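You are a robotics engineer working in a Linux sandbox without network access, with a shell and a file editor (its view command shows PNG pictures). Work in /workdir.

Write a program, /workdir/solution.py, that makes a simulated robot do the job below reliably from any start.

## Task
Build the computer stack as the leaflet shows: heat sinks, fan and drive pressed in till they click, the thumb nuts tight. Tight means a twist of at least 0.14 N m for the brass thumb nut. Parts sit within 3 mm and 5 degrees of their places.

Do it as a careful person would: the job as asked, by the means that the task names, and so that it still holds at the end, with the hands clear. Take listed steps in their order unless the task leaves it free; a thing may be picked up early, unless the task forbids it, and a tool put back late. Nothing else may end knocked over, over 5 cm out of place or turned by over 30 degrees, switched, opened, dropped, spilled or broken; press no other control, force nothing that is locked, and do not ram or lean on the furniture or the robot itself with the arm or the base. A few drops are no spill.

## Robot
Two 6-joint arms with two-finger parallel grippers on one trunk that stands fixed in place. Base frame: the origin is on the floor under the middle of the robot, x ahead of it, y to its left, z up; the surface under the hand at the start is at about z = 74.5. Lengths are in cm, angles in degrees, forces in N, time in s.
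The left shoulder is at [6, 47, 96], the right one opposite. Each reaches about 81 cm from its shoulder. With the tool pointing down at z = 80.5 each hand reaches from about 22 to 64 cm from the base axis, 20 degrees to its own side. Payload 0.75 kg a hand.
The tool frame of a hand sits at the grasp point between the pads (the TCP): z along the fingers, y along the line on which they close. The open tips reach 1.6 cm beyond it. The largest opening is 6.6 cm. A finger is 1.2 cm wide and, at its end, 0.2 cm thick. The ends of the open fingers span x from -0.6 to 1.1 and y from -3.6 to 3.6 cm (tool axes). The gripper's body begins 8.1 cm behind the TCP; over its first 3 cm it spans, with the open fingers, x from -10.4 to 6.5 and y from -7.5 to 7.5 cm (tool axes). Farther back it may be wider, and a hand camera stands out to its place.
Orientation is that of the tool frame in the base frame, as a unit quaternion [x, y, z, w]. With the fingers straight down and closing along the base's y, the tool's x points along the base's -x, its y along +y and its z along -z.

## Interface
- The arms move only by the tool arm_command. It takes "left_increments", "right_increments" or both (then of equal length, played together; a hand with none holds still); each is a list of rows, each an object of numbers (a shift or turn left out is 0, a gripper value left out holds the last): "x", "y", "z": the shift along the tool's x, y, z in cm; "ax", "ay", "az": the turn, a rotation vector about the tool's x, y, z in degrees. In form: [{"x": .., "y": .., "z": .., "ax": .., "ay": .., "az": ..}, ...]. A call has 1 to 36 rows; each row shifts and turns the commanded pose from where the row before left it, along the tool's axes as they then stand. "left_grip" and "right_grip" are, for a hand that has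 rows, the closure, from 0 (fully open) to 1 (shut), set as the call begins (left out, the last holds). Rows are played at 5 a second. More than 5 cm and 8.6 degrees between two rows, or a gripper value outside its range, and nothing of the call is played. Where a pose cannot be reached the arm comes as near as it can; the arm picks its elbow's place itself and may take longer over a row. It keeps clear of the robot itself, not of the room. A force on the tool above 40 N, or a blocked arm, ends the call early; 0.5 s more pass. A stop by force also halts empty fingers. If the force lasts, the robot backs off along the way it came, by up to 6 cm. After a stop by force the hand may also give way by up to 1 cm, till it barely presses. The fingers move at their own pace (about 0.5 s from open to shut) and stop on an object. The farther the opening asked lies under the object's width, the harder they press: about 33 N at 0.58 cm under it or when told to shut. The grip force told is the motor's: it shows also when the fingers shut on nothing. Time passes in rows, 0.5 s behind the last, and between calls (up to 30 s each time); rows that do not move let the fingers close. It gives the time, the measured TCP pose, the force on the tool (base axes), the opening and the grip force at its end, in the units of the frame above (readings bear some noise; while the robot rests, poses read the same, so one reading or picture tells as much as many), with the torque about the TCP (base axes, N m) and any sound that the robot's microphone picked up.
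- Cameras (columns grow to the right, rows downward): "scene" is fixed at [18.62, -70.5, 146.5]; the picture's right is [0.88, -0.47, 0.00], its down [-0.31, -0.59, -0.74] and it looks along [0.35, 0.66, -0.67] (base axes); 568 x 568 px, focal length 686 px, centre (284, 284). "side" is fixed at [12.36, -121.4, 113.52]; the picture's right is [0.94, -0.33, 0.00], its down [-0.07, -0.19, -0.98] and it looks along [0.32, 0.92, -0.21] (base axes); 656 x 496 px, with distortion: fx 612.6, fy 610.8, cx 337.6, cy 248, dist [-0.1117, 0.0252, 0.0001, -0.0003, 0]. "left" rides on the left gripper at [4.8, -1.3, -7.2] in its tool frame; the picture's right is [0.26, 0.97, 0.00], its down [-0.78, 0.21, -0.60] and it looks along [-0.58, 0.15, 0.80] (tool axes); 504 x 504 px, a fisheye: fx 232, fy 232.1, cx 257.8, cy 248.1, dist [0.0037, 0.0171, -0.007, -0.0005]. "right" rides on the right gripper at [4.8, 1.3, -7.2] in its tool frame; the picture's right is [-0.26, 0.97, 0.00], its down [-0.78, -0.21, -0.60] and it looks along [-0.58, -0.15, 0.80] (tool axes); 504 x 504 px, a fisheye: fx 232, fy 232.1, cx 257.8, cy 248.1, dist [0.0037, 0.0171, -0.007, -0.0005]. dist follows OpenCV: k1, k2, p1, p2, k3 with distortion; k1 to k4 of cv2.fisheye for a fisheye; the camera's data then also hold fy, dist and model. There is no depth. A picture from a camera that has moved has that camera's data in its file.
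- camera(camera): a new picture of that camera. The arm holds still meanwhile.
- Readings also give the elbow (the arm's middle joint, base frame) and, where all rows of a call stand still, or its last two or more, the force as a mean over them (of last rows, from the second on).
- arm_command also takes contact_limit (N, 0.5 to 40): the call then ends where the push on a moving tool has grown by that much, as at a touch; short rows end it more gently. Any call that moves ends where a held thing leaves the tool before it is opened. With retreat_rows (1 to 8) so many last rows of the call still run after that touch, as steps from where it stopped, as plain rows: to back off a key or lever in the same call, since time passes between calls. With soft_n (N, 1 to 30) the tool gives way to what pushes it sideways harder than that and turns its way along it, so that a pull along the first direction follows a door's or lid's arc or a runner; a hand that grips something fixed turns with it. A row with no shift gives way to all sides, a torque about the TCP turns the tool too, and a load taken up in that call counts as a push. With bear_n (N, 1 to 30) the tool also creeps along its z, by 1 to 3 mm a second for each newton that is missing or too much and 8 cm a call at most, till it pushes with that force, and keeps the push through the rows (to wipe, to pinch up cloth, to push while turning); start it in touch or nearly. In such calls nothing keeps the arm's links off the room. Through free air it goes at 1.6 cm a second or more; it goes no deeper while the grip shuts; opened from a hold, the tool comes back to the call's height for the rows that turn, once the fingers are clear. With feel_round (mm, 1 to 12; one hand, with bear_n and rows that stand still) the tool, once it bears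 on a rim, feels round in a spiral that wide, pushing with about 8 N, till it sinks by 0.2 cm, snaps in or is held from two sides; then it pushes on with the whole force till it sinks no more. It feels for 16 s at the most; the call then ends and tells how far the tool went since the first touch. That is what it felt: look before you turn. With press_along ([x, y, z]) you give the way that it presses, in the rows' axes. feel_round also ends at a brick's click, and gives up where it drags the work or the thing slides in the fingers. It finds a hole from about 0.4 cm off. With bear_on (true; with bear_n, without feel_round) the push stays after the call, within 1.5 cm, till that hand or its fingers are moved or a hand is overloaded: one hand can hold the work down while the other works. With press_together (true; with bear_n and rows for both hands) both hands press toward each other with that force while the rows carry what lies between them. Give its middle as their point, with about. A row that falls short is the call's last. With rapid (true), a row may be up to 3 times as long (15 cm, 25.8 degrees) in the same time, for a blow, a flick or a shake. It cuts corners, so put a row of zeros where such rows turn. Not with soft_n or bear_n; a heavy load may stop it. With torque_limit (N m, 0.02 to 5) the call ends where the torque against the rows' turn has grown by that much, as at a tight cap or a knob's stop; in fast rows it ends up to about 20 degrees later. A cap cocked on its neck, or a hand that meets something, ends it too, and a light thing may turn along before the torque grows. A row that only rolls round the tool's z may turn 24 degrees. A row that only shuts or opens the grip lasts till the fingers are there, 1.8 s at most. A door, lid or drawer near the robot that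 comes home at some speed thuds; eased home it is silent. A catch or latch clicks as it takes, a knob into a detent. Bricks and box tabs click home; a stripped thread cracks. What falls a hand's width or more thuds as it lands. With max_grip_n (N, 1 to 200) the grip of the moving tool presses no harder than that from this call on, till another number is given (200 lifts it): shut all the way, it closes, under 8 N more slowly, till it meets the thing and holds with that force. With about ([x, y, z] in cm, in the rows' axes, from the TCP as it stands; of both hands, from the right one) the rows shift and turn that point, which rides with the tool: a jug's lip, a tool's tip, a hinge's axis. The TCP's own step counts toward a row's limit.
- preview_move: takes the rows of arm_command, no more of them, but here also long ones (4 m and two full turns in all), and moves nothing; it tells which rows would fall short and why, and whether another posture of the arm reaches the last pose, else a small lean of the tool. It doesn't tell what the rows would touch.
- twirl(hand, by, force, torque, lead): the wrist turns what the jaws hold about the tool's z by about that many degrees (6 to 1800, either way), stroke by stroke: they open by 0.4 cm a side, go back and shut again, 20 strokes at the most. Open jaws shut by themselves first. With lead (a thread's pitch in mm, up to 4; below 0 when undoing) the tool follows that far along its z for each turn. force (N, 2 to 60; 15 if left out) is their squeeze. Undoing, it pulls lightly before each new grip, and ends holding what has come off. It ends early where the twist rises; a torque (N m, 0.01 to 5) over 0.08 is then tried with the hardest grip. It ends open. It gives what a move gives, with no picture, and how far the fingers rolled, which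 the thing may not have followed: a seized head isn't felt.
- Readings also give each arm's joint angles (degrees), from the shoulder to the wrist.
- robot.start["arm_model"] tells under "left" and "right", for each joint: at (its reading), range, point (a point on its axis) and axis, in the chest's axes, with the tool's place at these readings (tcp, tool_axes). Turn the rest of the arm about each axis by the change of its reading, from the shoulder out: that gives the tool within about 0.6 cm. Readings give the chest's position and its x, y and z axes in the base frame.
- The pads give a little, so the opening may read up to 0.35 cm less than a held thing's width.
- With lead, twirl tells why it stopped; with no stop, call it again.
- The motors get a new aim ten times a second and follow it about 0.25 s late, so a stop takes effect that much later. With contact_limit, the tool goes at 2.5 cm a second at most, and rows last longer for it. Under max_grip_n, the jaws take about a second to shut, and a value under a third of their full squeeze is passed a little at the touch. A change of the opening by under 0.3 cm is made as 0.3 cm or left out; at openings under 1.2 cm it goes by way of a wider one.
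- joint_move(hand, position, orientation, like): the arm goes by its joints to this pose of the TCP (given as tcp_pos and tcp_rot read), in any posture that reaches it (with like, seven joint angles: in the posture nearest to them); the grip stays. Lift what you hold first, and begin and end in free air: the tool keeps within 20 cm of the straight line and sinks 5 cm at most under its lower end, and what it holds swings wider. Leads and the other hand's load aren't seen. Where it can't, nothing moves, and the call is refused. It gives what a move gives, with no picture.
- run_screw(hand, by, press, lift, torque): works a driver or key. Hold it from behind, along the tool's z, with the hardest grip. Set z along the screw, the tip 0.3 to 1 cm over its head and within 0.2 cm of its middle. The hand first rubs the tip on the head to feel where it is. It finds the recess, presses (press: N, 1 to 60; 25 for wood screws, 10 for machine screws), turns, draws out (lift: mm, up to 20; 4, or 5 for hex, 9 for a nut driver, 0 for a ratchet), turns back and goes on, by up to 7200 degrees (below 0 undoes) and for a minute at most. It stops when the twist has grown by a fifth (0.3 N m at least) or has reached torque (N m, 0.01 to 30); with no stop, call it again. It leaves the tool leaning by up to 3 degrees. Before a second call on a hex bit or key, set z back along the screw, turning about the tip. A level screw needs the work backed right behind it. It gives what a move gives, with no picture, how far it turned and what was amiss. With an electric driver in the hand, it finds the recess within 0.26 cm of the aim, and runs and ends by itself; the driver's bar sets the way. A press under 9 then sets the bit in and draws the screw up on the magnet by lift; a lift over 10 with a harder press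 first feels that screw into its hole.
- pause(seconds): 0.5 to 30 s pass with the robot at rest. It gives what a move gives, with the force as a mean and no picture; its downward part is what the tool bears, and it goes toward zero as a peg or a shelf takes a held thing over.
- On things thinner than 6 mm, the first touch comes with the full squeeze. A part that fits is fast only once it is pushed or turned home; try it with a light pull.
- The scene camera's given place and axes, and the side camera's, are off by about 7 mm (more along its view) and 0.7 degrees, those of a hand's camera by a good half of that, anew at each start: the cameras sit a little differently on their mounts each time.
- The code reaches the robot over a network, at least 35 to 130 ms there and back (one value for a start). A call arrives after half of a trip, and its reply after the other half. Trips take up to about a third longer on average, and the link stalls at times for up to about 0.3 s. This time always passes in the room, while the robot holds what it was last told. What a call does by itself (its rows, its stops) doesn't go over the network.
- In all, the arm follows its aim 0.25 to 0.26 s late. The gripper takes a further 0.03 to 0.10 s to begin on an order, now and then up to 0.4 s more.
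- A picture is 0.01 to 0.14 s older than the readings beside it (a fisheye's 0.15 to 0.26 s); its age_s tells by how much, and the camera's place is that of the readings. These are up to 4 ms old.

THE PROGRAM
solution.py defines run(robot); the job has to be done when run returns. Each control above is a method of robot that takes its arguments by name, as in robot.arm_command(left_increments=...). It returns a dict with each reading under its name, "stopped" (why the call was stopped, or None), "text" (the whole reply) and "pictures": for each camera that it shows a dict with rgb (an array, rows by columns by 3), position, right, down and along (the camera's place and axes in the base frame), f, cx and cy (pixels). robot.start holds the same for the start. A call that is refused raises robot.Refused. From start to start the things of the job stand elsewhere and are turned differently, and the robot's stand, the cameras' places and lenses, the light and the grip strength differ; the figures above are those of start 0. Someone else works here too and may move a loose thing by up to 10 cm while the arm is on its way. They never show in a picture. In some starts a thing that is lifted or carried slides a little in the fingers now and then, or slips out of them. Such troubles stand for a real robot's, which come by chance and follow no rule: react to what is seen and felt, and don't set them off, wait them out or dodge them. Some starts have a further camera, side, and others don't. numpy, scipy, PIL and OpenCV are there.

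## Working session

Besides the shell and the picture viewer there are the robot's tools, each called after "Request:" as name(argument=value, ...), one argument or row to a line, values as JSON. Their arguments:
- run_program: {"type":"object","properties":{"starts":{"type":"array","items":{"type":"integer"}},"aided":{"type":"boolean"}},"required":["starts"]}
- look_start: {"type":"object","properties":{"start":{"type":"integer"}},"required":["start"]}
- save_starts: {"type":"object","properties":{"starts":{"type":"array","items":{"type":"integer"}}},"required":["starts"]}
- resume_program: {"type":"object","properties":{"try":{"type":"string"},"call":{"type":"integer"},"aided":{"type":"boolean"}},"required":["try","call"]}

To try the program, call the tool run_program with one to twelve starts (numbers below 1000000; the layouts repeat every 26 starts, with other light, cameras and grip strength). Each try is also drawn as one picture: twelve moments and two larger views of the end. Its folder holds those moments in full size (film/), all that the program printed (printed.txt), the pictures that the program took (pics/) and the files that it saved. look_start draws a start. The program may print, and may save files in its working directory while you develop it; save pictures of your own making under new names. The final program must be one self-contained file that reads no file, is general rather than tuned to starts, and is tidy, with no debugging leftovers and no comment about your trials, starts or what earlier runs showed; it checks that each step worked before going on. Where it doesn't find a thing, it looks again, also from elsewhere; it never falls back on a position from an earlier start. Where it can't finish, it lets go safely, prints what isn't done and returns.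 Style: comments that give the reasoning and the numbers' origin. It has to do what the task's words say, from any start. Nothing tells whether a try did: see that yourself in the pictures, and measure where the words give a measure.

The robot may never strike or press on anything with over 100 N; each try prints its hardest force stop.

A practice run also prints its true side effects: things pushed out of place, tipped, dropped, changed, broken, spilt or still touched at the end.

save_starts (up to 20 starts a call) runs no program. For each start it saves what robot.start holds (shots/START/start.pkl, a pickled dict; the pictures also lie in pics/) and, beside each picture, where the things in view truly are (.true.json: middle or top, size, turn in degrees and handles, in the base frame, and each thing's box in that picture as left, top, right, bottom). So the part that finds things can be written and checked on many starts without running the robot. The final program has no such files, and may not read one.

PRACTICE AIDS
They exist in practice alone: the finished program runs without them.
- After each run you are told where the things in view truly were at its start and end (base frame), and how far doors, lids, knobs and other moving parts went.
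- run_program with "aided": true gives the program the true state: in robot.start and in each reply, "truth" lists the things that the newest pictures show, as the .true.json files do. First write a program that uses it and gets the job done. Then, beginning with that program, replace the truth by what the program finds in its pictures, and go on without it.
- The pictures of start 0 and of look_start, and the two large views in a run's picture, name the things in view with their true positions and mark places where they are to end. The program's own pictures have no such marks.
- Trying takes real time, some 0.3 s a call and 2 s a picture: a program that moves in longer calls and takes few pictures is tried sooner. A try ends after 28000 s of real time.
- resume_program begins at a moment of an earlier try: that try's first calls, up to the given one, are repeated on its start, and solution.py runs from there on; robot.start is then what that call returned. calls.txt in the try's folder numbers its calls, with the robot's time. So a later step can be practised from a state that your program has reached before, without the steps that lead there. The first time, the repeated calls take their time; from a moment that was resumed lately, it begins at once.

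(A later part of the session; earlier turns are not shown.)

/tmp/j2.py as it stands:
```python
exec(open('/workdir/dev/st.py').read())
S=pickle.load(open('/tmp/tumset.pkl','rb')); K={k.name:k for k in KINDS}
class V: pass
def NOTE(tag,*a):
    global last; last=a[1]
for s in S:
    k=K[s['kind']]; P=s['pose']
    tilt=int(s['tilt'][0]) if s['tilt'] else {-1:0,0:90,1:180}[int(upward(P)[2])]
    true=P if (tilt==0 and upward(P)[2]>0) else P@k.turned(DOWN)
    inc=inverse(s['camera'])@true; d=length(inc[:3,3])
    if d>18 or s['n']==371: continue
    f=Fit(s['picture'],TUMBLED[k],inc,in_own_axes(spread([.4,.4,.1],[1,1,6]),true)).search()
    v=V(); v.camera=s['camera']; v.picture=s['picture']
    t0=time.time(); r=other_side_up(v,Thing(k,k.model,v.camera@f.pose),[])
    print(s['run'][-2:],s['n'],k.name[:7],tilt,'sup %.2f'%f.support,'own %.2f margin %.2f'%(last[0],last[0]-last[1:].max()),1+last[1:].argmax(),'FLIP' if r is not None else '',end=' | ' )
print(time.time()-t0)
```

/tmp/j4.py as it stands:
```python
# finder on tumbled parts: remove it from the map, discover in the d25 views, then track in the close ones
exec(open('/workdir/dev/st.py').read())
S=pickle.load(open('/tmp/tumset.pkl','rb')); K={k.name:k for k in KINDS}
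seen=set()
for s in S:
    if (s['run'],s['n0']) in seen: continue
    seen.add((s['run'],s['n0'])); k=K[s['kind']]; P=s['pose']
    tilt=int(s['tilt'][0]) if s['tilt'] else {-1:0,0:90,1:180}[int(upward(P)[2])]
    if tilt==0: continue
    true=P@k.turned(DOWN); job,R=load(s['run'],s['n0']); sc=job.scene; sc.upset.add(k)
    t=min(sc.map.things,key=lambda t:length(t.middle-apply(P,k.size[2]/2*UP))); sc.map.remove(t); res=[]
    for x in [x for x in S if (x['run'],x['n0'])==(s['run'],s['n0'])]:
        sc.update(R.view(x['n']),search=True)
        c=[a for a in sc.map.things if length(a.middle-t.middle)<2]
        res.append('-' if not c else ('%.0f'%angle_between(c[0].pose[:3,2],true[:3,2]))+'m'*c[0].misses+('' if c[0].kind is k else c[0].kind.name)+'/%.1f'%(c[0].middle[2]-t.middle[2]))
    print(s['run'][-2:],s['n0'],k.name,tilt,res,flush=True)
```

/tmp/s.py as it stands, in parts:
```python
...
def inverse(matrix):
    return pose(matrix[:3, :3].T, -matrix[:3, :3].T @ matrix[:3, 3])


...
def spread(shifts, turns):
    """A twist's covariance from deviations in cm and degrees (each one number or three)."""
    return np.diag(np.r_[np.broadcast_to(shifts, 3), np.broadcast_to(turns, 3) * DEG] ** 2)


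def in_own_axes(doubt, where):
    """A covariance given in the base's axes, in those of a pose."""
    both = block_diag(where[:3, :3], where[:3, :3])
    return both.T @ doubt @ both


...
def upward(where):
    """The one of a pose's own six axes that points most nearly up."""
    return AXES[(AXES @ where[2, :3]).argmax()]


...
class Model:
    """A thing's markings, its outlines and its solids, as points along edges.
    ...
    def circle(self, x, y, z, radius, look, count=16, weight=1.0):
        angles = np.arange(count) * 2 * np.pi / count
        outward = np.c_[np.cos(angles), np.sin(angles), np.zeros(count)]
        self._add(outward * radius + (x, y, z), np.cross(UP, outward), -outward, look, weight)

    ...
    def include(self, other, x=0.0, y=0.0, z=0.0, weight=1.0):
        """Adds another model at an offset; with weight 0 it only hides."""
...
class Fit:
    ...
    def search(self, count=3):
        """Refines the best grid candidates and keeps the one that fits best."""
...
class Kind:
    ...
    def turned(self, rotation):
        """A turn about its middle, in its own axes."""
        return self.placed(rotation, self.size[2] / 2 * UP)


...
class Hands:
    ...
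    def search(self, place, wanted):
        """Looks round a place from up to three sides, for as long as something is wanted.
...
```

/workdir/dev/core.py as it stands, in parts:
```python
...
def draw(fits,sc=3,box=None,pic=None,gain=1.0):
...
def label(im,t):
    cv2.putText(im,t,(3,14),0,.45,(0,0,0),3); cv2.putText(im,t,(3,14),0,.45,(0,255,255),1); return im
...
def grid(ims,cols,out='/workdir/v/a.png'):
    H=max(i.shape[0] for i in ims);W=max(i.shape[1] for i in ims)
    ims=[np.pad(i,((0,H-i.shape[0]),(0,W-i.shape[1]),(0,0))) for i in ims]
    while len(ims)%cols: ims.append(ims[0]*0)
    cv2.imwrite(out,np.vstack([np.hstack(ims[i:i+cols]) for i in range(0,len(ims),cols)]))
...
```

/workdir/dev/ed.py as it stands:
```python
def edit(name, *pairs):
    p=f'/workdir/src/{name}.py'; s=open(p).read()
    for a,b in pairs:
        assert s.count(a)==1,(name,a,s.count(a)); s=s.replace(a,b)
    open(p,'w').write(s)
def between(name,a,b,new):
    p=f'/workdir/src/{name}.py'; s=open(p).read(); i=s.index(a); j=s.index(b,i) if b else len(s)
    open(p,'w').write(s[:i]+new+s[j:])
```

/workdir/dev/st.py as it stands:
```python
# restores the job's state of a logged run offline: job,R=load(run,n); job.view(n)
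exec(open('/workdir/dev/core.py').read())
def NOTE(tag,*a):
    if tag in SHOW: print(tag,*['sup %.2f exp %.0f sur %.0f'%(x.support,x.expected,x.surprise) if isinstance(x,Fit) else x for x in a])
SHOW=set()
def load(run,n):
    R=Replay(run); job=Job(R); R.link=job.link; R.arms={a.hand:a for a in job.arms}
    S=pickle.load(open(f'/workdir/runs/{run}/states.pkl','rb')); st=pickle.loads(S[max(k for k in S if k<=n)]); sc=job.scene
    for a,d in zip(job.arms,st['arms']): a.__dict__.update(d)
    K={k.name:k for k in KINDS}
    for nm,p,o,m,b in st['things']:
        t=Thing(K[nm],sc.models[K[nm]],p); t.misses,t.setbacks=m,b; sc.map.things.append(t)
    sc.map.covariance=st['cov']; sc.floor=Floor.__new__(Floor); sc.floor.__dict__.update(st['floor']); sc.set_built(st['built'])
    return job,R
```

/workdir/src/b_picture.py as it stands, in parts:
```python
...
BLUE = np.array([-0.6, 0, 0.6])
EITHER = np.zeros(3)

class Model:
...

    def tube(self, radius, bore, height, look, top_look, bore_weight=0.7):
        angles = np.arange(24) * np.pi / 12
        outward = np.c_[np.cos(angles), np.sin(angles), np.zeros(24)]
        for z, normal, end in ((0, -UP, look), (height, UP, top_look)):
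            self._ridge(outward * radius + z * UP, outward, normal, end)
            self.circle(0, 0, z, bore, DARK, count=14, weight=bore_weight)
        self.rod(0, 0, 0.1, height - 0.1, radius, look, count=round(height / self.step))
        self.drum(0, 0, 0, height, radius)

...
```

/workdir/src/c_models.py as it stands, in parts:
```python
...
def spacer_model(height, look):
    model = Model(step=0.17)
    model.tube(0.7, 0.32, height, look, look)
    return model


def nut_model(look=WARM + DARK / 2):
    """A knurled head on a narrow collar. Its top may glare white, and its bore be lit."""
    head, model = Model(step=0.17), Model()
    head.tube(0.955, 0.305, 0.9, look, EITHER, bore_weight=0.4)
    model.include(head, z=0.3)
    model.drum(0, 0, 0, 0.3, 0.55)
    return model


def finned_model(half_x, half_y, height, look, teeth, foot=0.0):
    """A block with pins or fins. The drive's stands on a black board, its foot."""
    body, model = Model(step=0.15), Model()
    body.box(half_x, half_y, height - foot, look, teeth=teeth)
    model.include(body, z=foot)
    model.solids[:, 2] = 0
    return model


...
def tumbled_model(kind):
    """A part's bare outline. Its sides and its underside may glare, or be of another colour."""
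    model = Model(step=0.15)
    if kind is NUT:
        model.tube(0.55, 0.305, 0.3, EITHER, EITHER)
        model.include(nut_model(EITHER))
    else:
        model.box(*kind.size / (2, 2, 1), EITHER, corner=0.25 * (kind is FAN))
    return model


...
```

```bash
cd /workdir; sed -e "s/if tilt==0: continue/if tilt!=90 or k is not NUT: continue/" -e "s/^seen=set()/seen=set(); _bf=best_fit\ndef best_fit(o,m,g,d):\n    f=_bf(o,m,g,d)\n    if m in (NUT.model,TUMBLED[NUT]): print('   ',upward(g[0])[2],'%.2f %.0f'%(f.support,f.expected),end='')\n    return f\ndef NOTE(t,*a):\n    if t=='new' and 'nut' in a[0]: print(' new %.2f ov %.2f hue %.0f'%(a[1].support,a[2],a[3]))/" /tmp/j4.py > /tmp/j5.py; python /tmp/j5.py | cut -c1-150
```

```text
    1.0 0.29 40    0.0 0.58 76 new 0.58 ov 0.67 hue 38
    1.0 0.58 40    0.0 0.64 52 new 0.58 ov 0.74 hue 37
    1.0 0.27 40    0.0 0.38 62 new 0.38 ov 0.94 hue 37
    1.0 0.46 40    0.0 0.65 51 new 0.65 ov 0.90 hue 37
91 179 thumb nut 90 ['-', '-', '-', '2/0.0', '2/-0.0']
    1.0 0.49 40    0.0 0.42 61 new 0.49 ov 0.75 hue 38
    1.0 0.52 40    0.0 0.59 52 new 0.52 ov 0.80 hue 37
    1.0 0.31 40    0.0 0.41 67 new 0.41 ov 0.94 hue 37
    1.0 0.28 40    0.0 0.63 50 new 0.63 ov 0.93 hue 38
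94 148 thumb nut 90 ['-', '-', '-', '1/-0.0', '1/0.0']
    1.0 0.61 40    0.0 0.47 52 new 0.61 ov 0.79 hue 37
    1.0 0.29 40    0.0 0.50 51 new 0.50 ov 0.83 hue 39
    1.0 0.25 40    0.0 0.32 61 new 0.25 ov 0.81 hue 37
    1.0 0.29 40    0.0 0.45 66 new 0.45 ov 0.74 hue 37
    1.0 0.33 30    0.0 0.57 50 new 0.57 ov 0.71 hue 37
94 177 thumb nut 90 ['90/-0.4', '90m/-0.4', '90mm/-0.4', '90mmm/-0.4', '90mmmm/-0.4']
    1.0 0.37 40    0.0 0.45 51 new 0.37 ov 0.72 hue 36
    1.0 0.37 40    0.0 0.51 49 new 0.51 ov 0.79 hue 37
    1.0 0.22 40    0.0 0.42 50 new 0.42 ov 0.68 hue 37
    1.0 0.27 40    0.0 0.53 49 new 0.53 ov 0.90 hue 37
99 159 thumb nut 90 ['-', '-', '-', '1/-0.0', '0/0.0']
```

```bash
cd /workdir; cat > /tmp/j6.py <<'E'
exec(open('/workdir/dev/st.py').read())
S=pickle.load(open('/tmp/tumset.pkl','rb')); ims=[]
for s in S:
    P=s['pose']
    if 'nut' not in s['kind'] or upward(P)[2]!=0: continue
    true=P@NUT.turned(DOWN); inc=inverse(s['camera'])@true
    f=Fit(s['picture'],TUMBLED[NUT],inc,in_own_axes(spread([.4,.4,.1],[1,1,6]),true)).search()
    ims.append(label(draw([f],230,gain=1.3),'%d %.2f'%(s['n'],f.support)))
grid(ims[:15],5)
E
python /tmp/j6.py
```

```text
(no output)
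```

View /workdir/v/a.png

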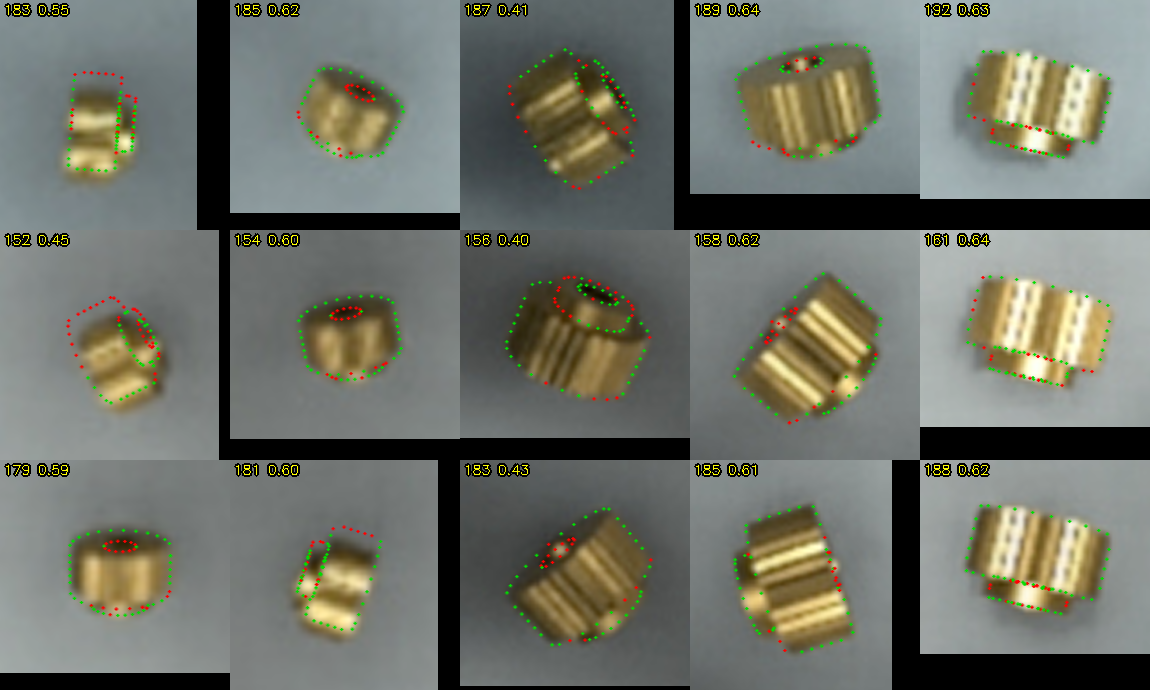

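```bash
cd /workdir; cat > /tmp/e4.py <<'E'
exec(open('/workdir/dev/ed.py').read())
edit('b_picture',
('def tube(self, radius, bore, height, look, top_look, bore_weight=0.7):','def tube(self, radius, bore, height, look, end_looks, bore_weight=0.7):'),
('for z, normal, end in ((0, -UP, look), (height, UP, top_look)):','for z, normal, end in zip((0, height), (-UP, UP), end_looks):'))
edit('c_models',
('model.tube(0.7, 0.32, height, look, look)','model.tube(0.7, 0.32, height, look, (look, look))'),
('def nut_model(look=WARM + DARK / 2):','def nut_model(underside=BRASS):'),
('head.tube(0.955, 0.305, 0.9, look, EITHER,','head.tube(0.955, 0.305, 0.9, BRASS, (underside, EITHER),'),
('''    model = Model(step=0.15)
    if kind is NUT:
        model.tube(0.55, 0.305, 0.3, EITHER, EITHER)
        model.include(nut_model(EITHER))
    else:
''','''    if kind is NUT:
        model = nut_model(EITHER)
        model.circle(0, 0, 0, 0.55, EITHER, weight=0.7)
        model.circle(0, 0, 0, 0.305, DARK, count=14, weight=0.4)
    else:
        model = Model(step=0.15)
'''))
edit('b_picture',('EITHER = np.zeros(3)','BRASS = WARM + DARK / 2\nEITHER = np.zeros(3)'))
E
python /tmp/e4.py; python /tmp/j5.py | cut -c1-150; sed -e "s/if k is NUT: continue//" -e "s/if d>18 or/if k is not NUT or d>18 or/" /tmp/j2.py > /tmp/j2n.py; python /tmp/j2n.py
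```

```text
    1.0 0.29 40    0.0 0.65 44 new 0.65 ov 0.87 hue 38
91 179 thumb nut 90 ['2/-0.0', '2/0.0', '2/0.0', '2/-0.0', '2/-0.0']
    1.0 0.49 40    0.0 0.62 45 new 0.62 ov 0.88 hue 38
94 148 thumb nut 90 ['1/-0.0', '1/-0.0', '1/-0.0', '1/-0.0', '1/0.0']
    1.0 0.61 40    0.0 0.52 47 new 0.61 ov 0.79 hue 37
    1.0 0.29 40    0.0 0.61 40 new 0.61 ov 0.72 hue 39
    1.0 0.25 40    0.0 0.31 42 new 0.25 ov 0.81 hue 37
    1.0 0.29 40    0.0 0.51 43 new 0.51 ov 0.74 hue 37
    1.0 0.33 30    0.0 0.69 41 new 0.69 ov 0.70 hue 37
94 177 thumb nut 90 ['90/-0.4', '90m/-0.4', '90mm/-0.4', '90mmm/-0.4', '180/0.4']
    1.0 0.37 40    0.0 0.50 46 new 0.50 ov 0.83 hue 36
    1.0 0.37 40    0.0 0.57 42 new 0.57 ov 0.85 hue 37
99 159 thumb nut 90 ['-', '4/0.6', '3/0.1', '2/0.0', '2/0.0']
91 159 thumb n 0 sup 0.53 own 0.54 margin 0.17 3  | 91 161 thumb n 0 sup 0.71 own 0.74 margin 0.27 3  | 91 164 thumb n 0 sup 0.88 own 0.74 margin 0.27 3  | 91 187 thumb n 90 sup 0.43 own 0.43 margin 0.11 3  | 91 189 thumb n 90 sup 0.69 own 0.70 margin 0.15 3  | 91 192 thumb n 90 sup 0.73 own 0.72 margin 0.08 3  | 94 156 thumb n 90 sup 0.45 own 0.45 margin 0.11 3  | 94 158 thumb n 90 sup 0.62 own 0.62 margin 0.09 3  | 94 161 thumb n 90 sup 0.70 own 0.70 margin 0.12 3  | 94 183 thumb n 90 sup 0.46 own 0.47 margin 0.07 3  | 94 185 thumb n 90 sup 0.63 own 0.65 margin 0.15 3  | 94 188 thumb n 90 sup 0.69 own 0.69 margin 0.02 3  | 94 211 thumb n 180 sup 0.46 own 0.46 margin 0.07 3  | 94 213 thumb n 180 sup 0.54 own 0.55 margin 0.03 3  | 94 216 thumb n 180 sup 0.66 own 0.55 margin 0.03 3  | 99 167 thumb n 90 sup 0.48 own 0.51 margin 0.14 3  | 99 169 thumb n 90 sup 0.49 own 0.50 margin 0.11 3  | 99 172 thumb n 90 sup 0.63 own 0.63 margin 0.06 3  | 0.22094392776489258
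```

```bash
cd /workdir; sed -i 's/model.circle(0, 0, 0, 0.55, EITHER, weight=0.7)/model.circle(0, 0, 0, 0.55, EITHER, weight=0.5)/; s/model.circle(0, 0, 0, 0.305, DARK, count=14, weight=0.4)/model.circle(0, 0, 0, 0.305, DARK, count=14, weight=0.8)/' src/c_models.py; python /tmp/j2n.py; cat dev/t4.py; python build.py /tmp/s.py; time python dev/t4.py $(ls -d runs/034_* | head -12) 2>&1 | cut -c1-200
```

```text
91 159 thumb n 0 sup 0.53 own 0.54 margin 0.16 3  | 91 161 thumb n 0 sup 0.71 own 0.74 margin 0.23 3  | 91 164 thumb n 0 sup 0.88 own 0.74 margin 0.23 3  | 91 187 thumb n 90 sup 0.43 own 0.43 margin 0.12 3  | 91 189 thumb n 90 sup 0.71 own 0.72 margin 0.21 3  | 91 192 thumb n 90 sup 0.69 own 0.68 margin 0.02 3  | 94 156 thumb n 90 sup 0.49 own 0.50 margin 0.15 3  | 94 158 thumb n 90 sup 0.62 own 0.63 margin 0.13 3  | 94 161 thumb n 90 sup 0.66 own 0.66 margin 0.06 3  | 94 183 thumb n 90 sup 0.47 own 0.47 margin 0.10 3  | 94 185 thumb n 90 sup 0.63 own 0.65 margin 0.17 3  | 94 188 thumb n 90 sup 0.64 own 0.65 margin -0.04 3 FLIP | 94 211 thumb n 180 sup 0.53 own 0.54 margin 0.15 3  | 94 213 thumb n 180 sup 0.61 own 0.62 margin 0.09 3  | 94 216 thumb n 180 sup 0.73 own 0.62 margin 0.09 3  | 99 167 thumb n 90 sup 0.48 own 0.51 margin 0.16 3  | 99 169 thumb n 90 sup 0.48 own 0.51 margin 0.14 3  | 99 172 thumb n 90 sup 0.60 own 0.60 margin 0.02 3  | 0.25025129318237305
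exec(open('/workdir/dev/core.py').read())
from multiprocessing import Pool
def one(run):
    r=Replay(run); V=r.survey()
    t0=time.time(); sc=Scene(r.arms.values()); TRACE.clear(); sc.take_in(V)
    os.makedirs('/tmp/maps',exist_ok=True)
    pickle.dump(dict(arms=[{k:getattr(a,k) for k in('offsets','mount','tint')} for a in sc.map.arms],things=[(t.kind.name,t.pose,t.on_table,t.misses,t.setbacks) for t in sc.map.things],cov=sc.map.covariance,floor=sc.floor.__dict__),open(f'/tmp/maps/{run}.pkl','wb'))
    new=[(float(round(a[2].support+a[3],2)),a[1][:7]) for a in TRACE if a[0]=='new' and a[1] not in('frame','main board','add-on board','top panel') and a[2].support>.55 and a[3]>.6]
    print(run,'%.0fs'%(time.time()-t0),compare(sc.map.things,r.truth),' '.join('%s%.2f/%.2f'%(t.kind.name[:7],t.pose[2,3]-TABLE,sc.map.height_doubt(t)) for t in sc.all_of(*SMALL_PARTS) if sc.map.height_doubt(t)>.03),flush=True); return label(floor_im(sc),run)
with Pool(2) as p: grid(p.map(one,[os.path.basename(a) for a in sys.argv[1:] if os.path.exists(a+'/log.pkl')],1),5)
2829 lines
034_start77 27s nuts 4 maxerr [1.17 1.29 0.18] MISSING long spacer [51.4, -28.7, 76.0] tilt 0 
034_start74 42s nuts 4 maxerr [0.96 0.89 0.11]  long sp0.50/0.09
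034_start80 25s nuts 4 maxerr [0.6  0.21 0.11]  long sp0.54/0.08 short s0.58/0.07
034_start81 39s nuts 4 maxerr [0.66 0.3  0.22]  short s0.62/0.07
034_start82 33s nuts 4 maxerr [0.55 0.21 0.13] MISSING fan [37.6, 21.0, 75.1] tilt 0 
034_start83 21s nuts 4 maxerr [0.31 0.12 0.14]  long sp0.60/0.08
034_start84 44s nuts 4 maxerr [0.7  1.04 0.34] OFF add-on board yaw 1 tilt 1/0 dz 0.34; OFF top panel yaw 1 tilt 1/0 dz 0.26; OFF small heat sink yaw -9 tilt 0/0 dz -0.00 
034_start85 33s nuts 4 maxerr [0.53 0.17 0.1 ]  long sp0.61/0.08
034_start86 22s nuts 4 maxerr [1.01 0.68 0.18]  drive0.18/0.08 long sp0.53/0.08
034_start87 22s nuts 4 maxerr [0.29 0.5  0.06]  fan-0.06/0.09 short s0.62/0.08
034_start88 34s nuts 4 maxerr [0.78 0.63 0.22]  long sp0.58/0.09 long sp0.18/0.15
034_start89 32s nuts 4 maxerr [0.33 0.16 0.14] OFF small heat sink yaw 6 tilt 0/0 dz 0.00; MISSING fan [26.8, 13.7, 75.1] tilt 0 
real	3m16.539s
user	6m13.311s
sys	0m2.696s
```

```bash
cd /workdir; sed -i 's/count=14, weight=0.8)/count=14, weight=0.6)/' src/c_models.py; cat > solution.py <<'E'
DROPS={'large heat sink':0.45,'small heat sink':0.45,'fan':0.45,'drive':0.5,'thumb nut':0.2}
exec(open('/workdir/dev/harness.py').read())
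E
```

```text
(no output)
```

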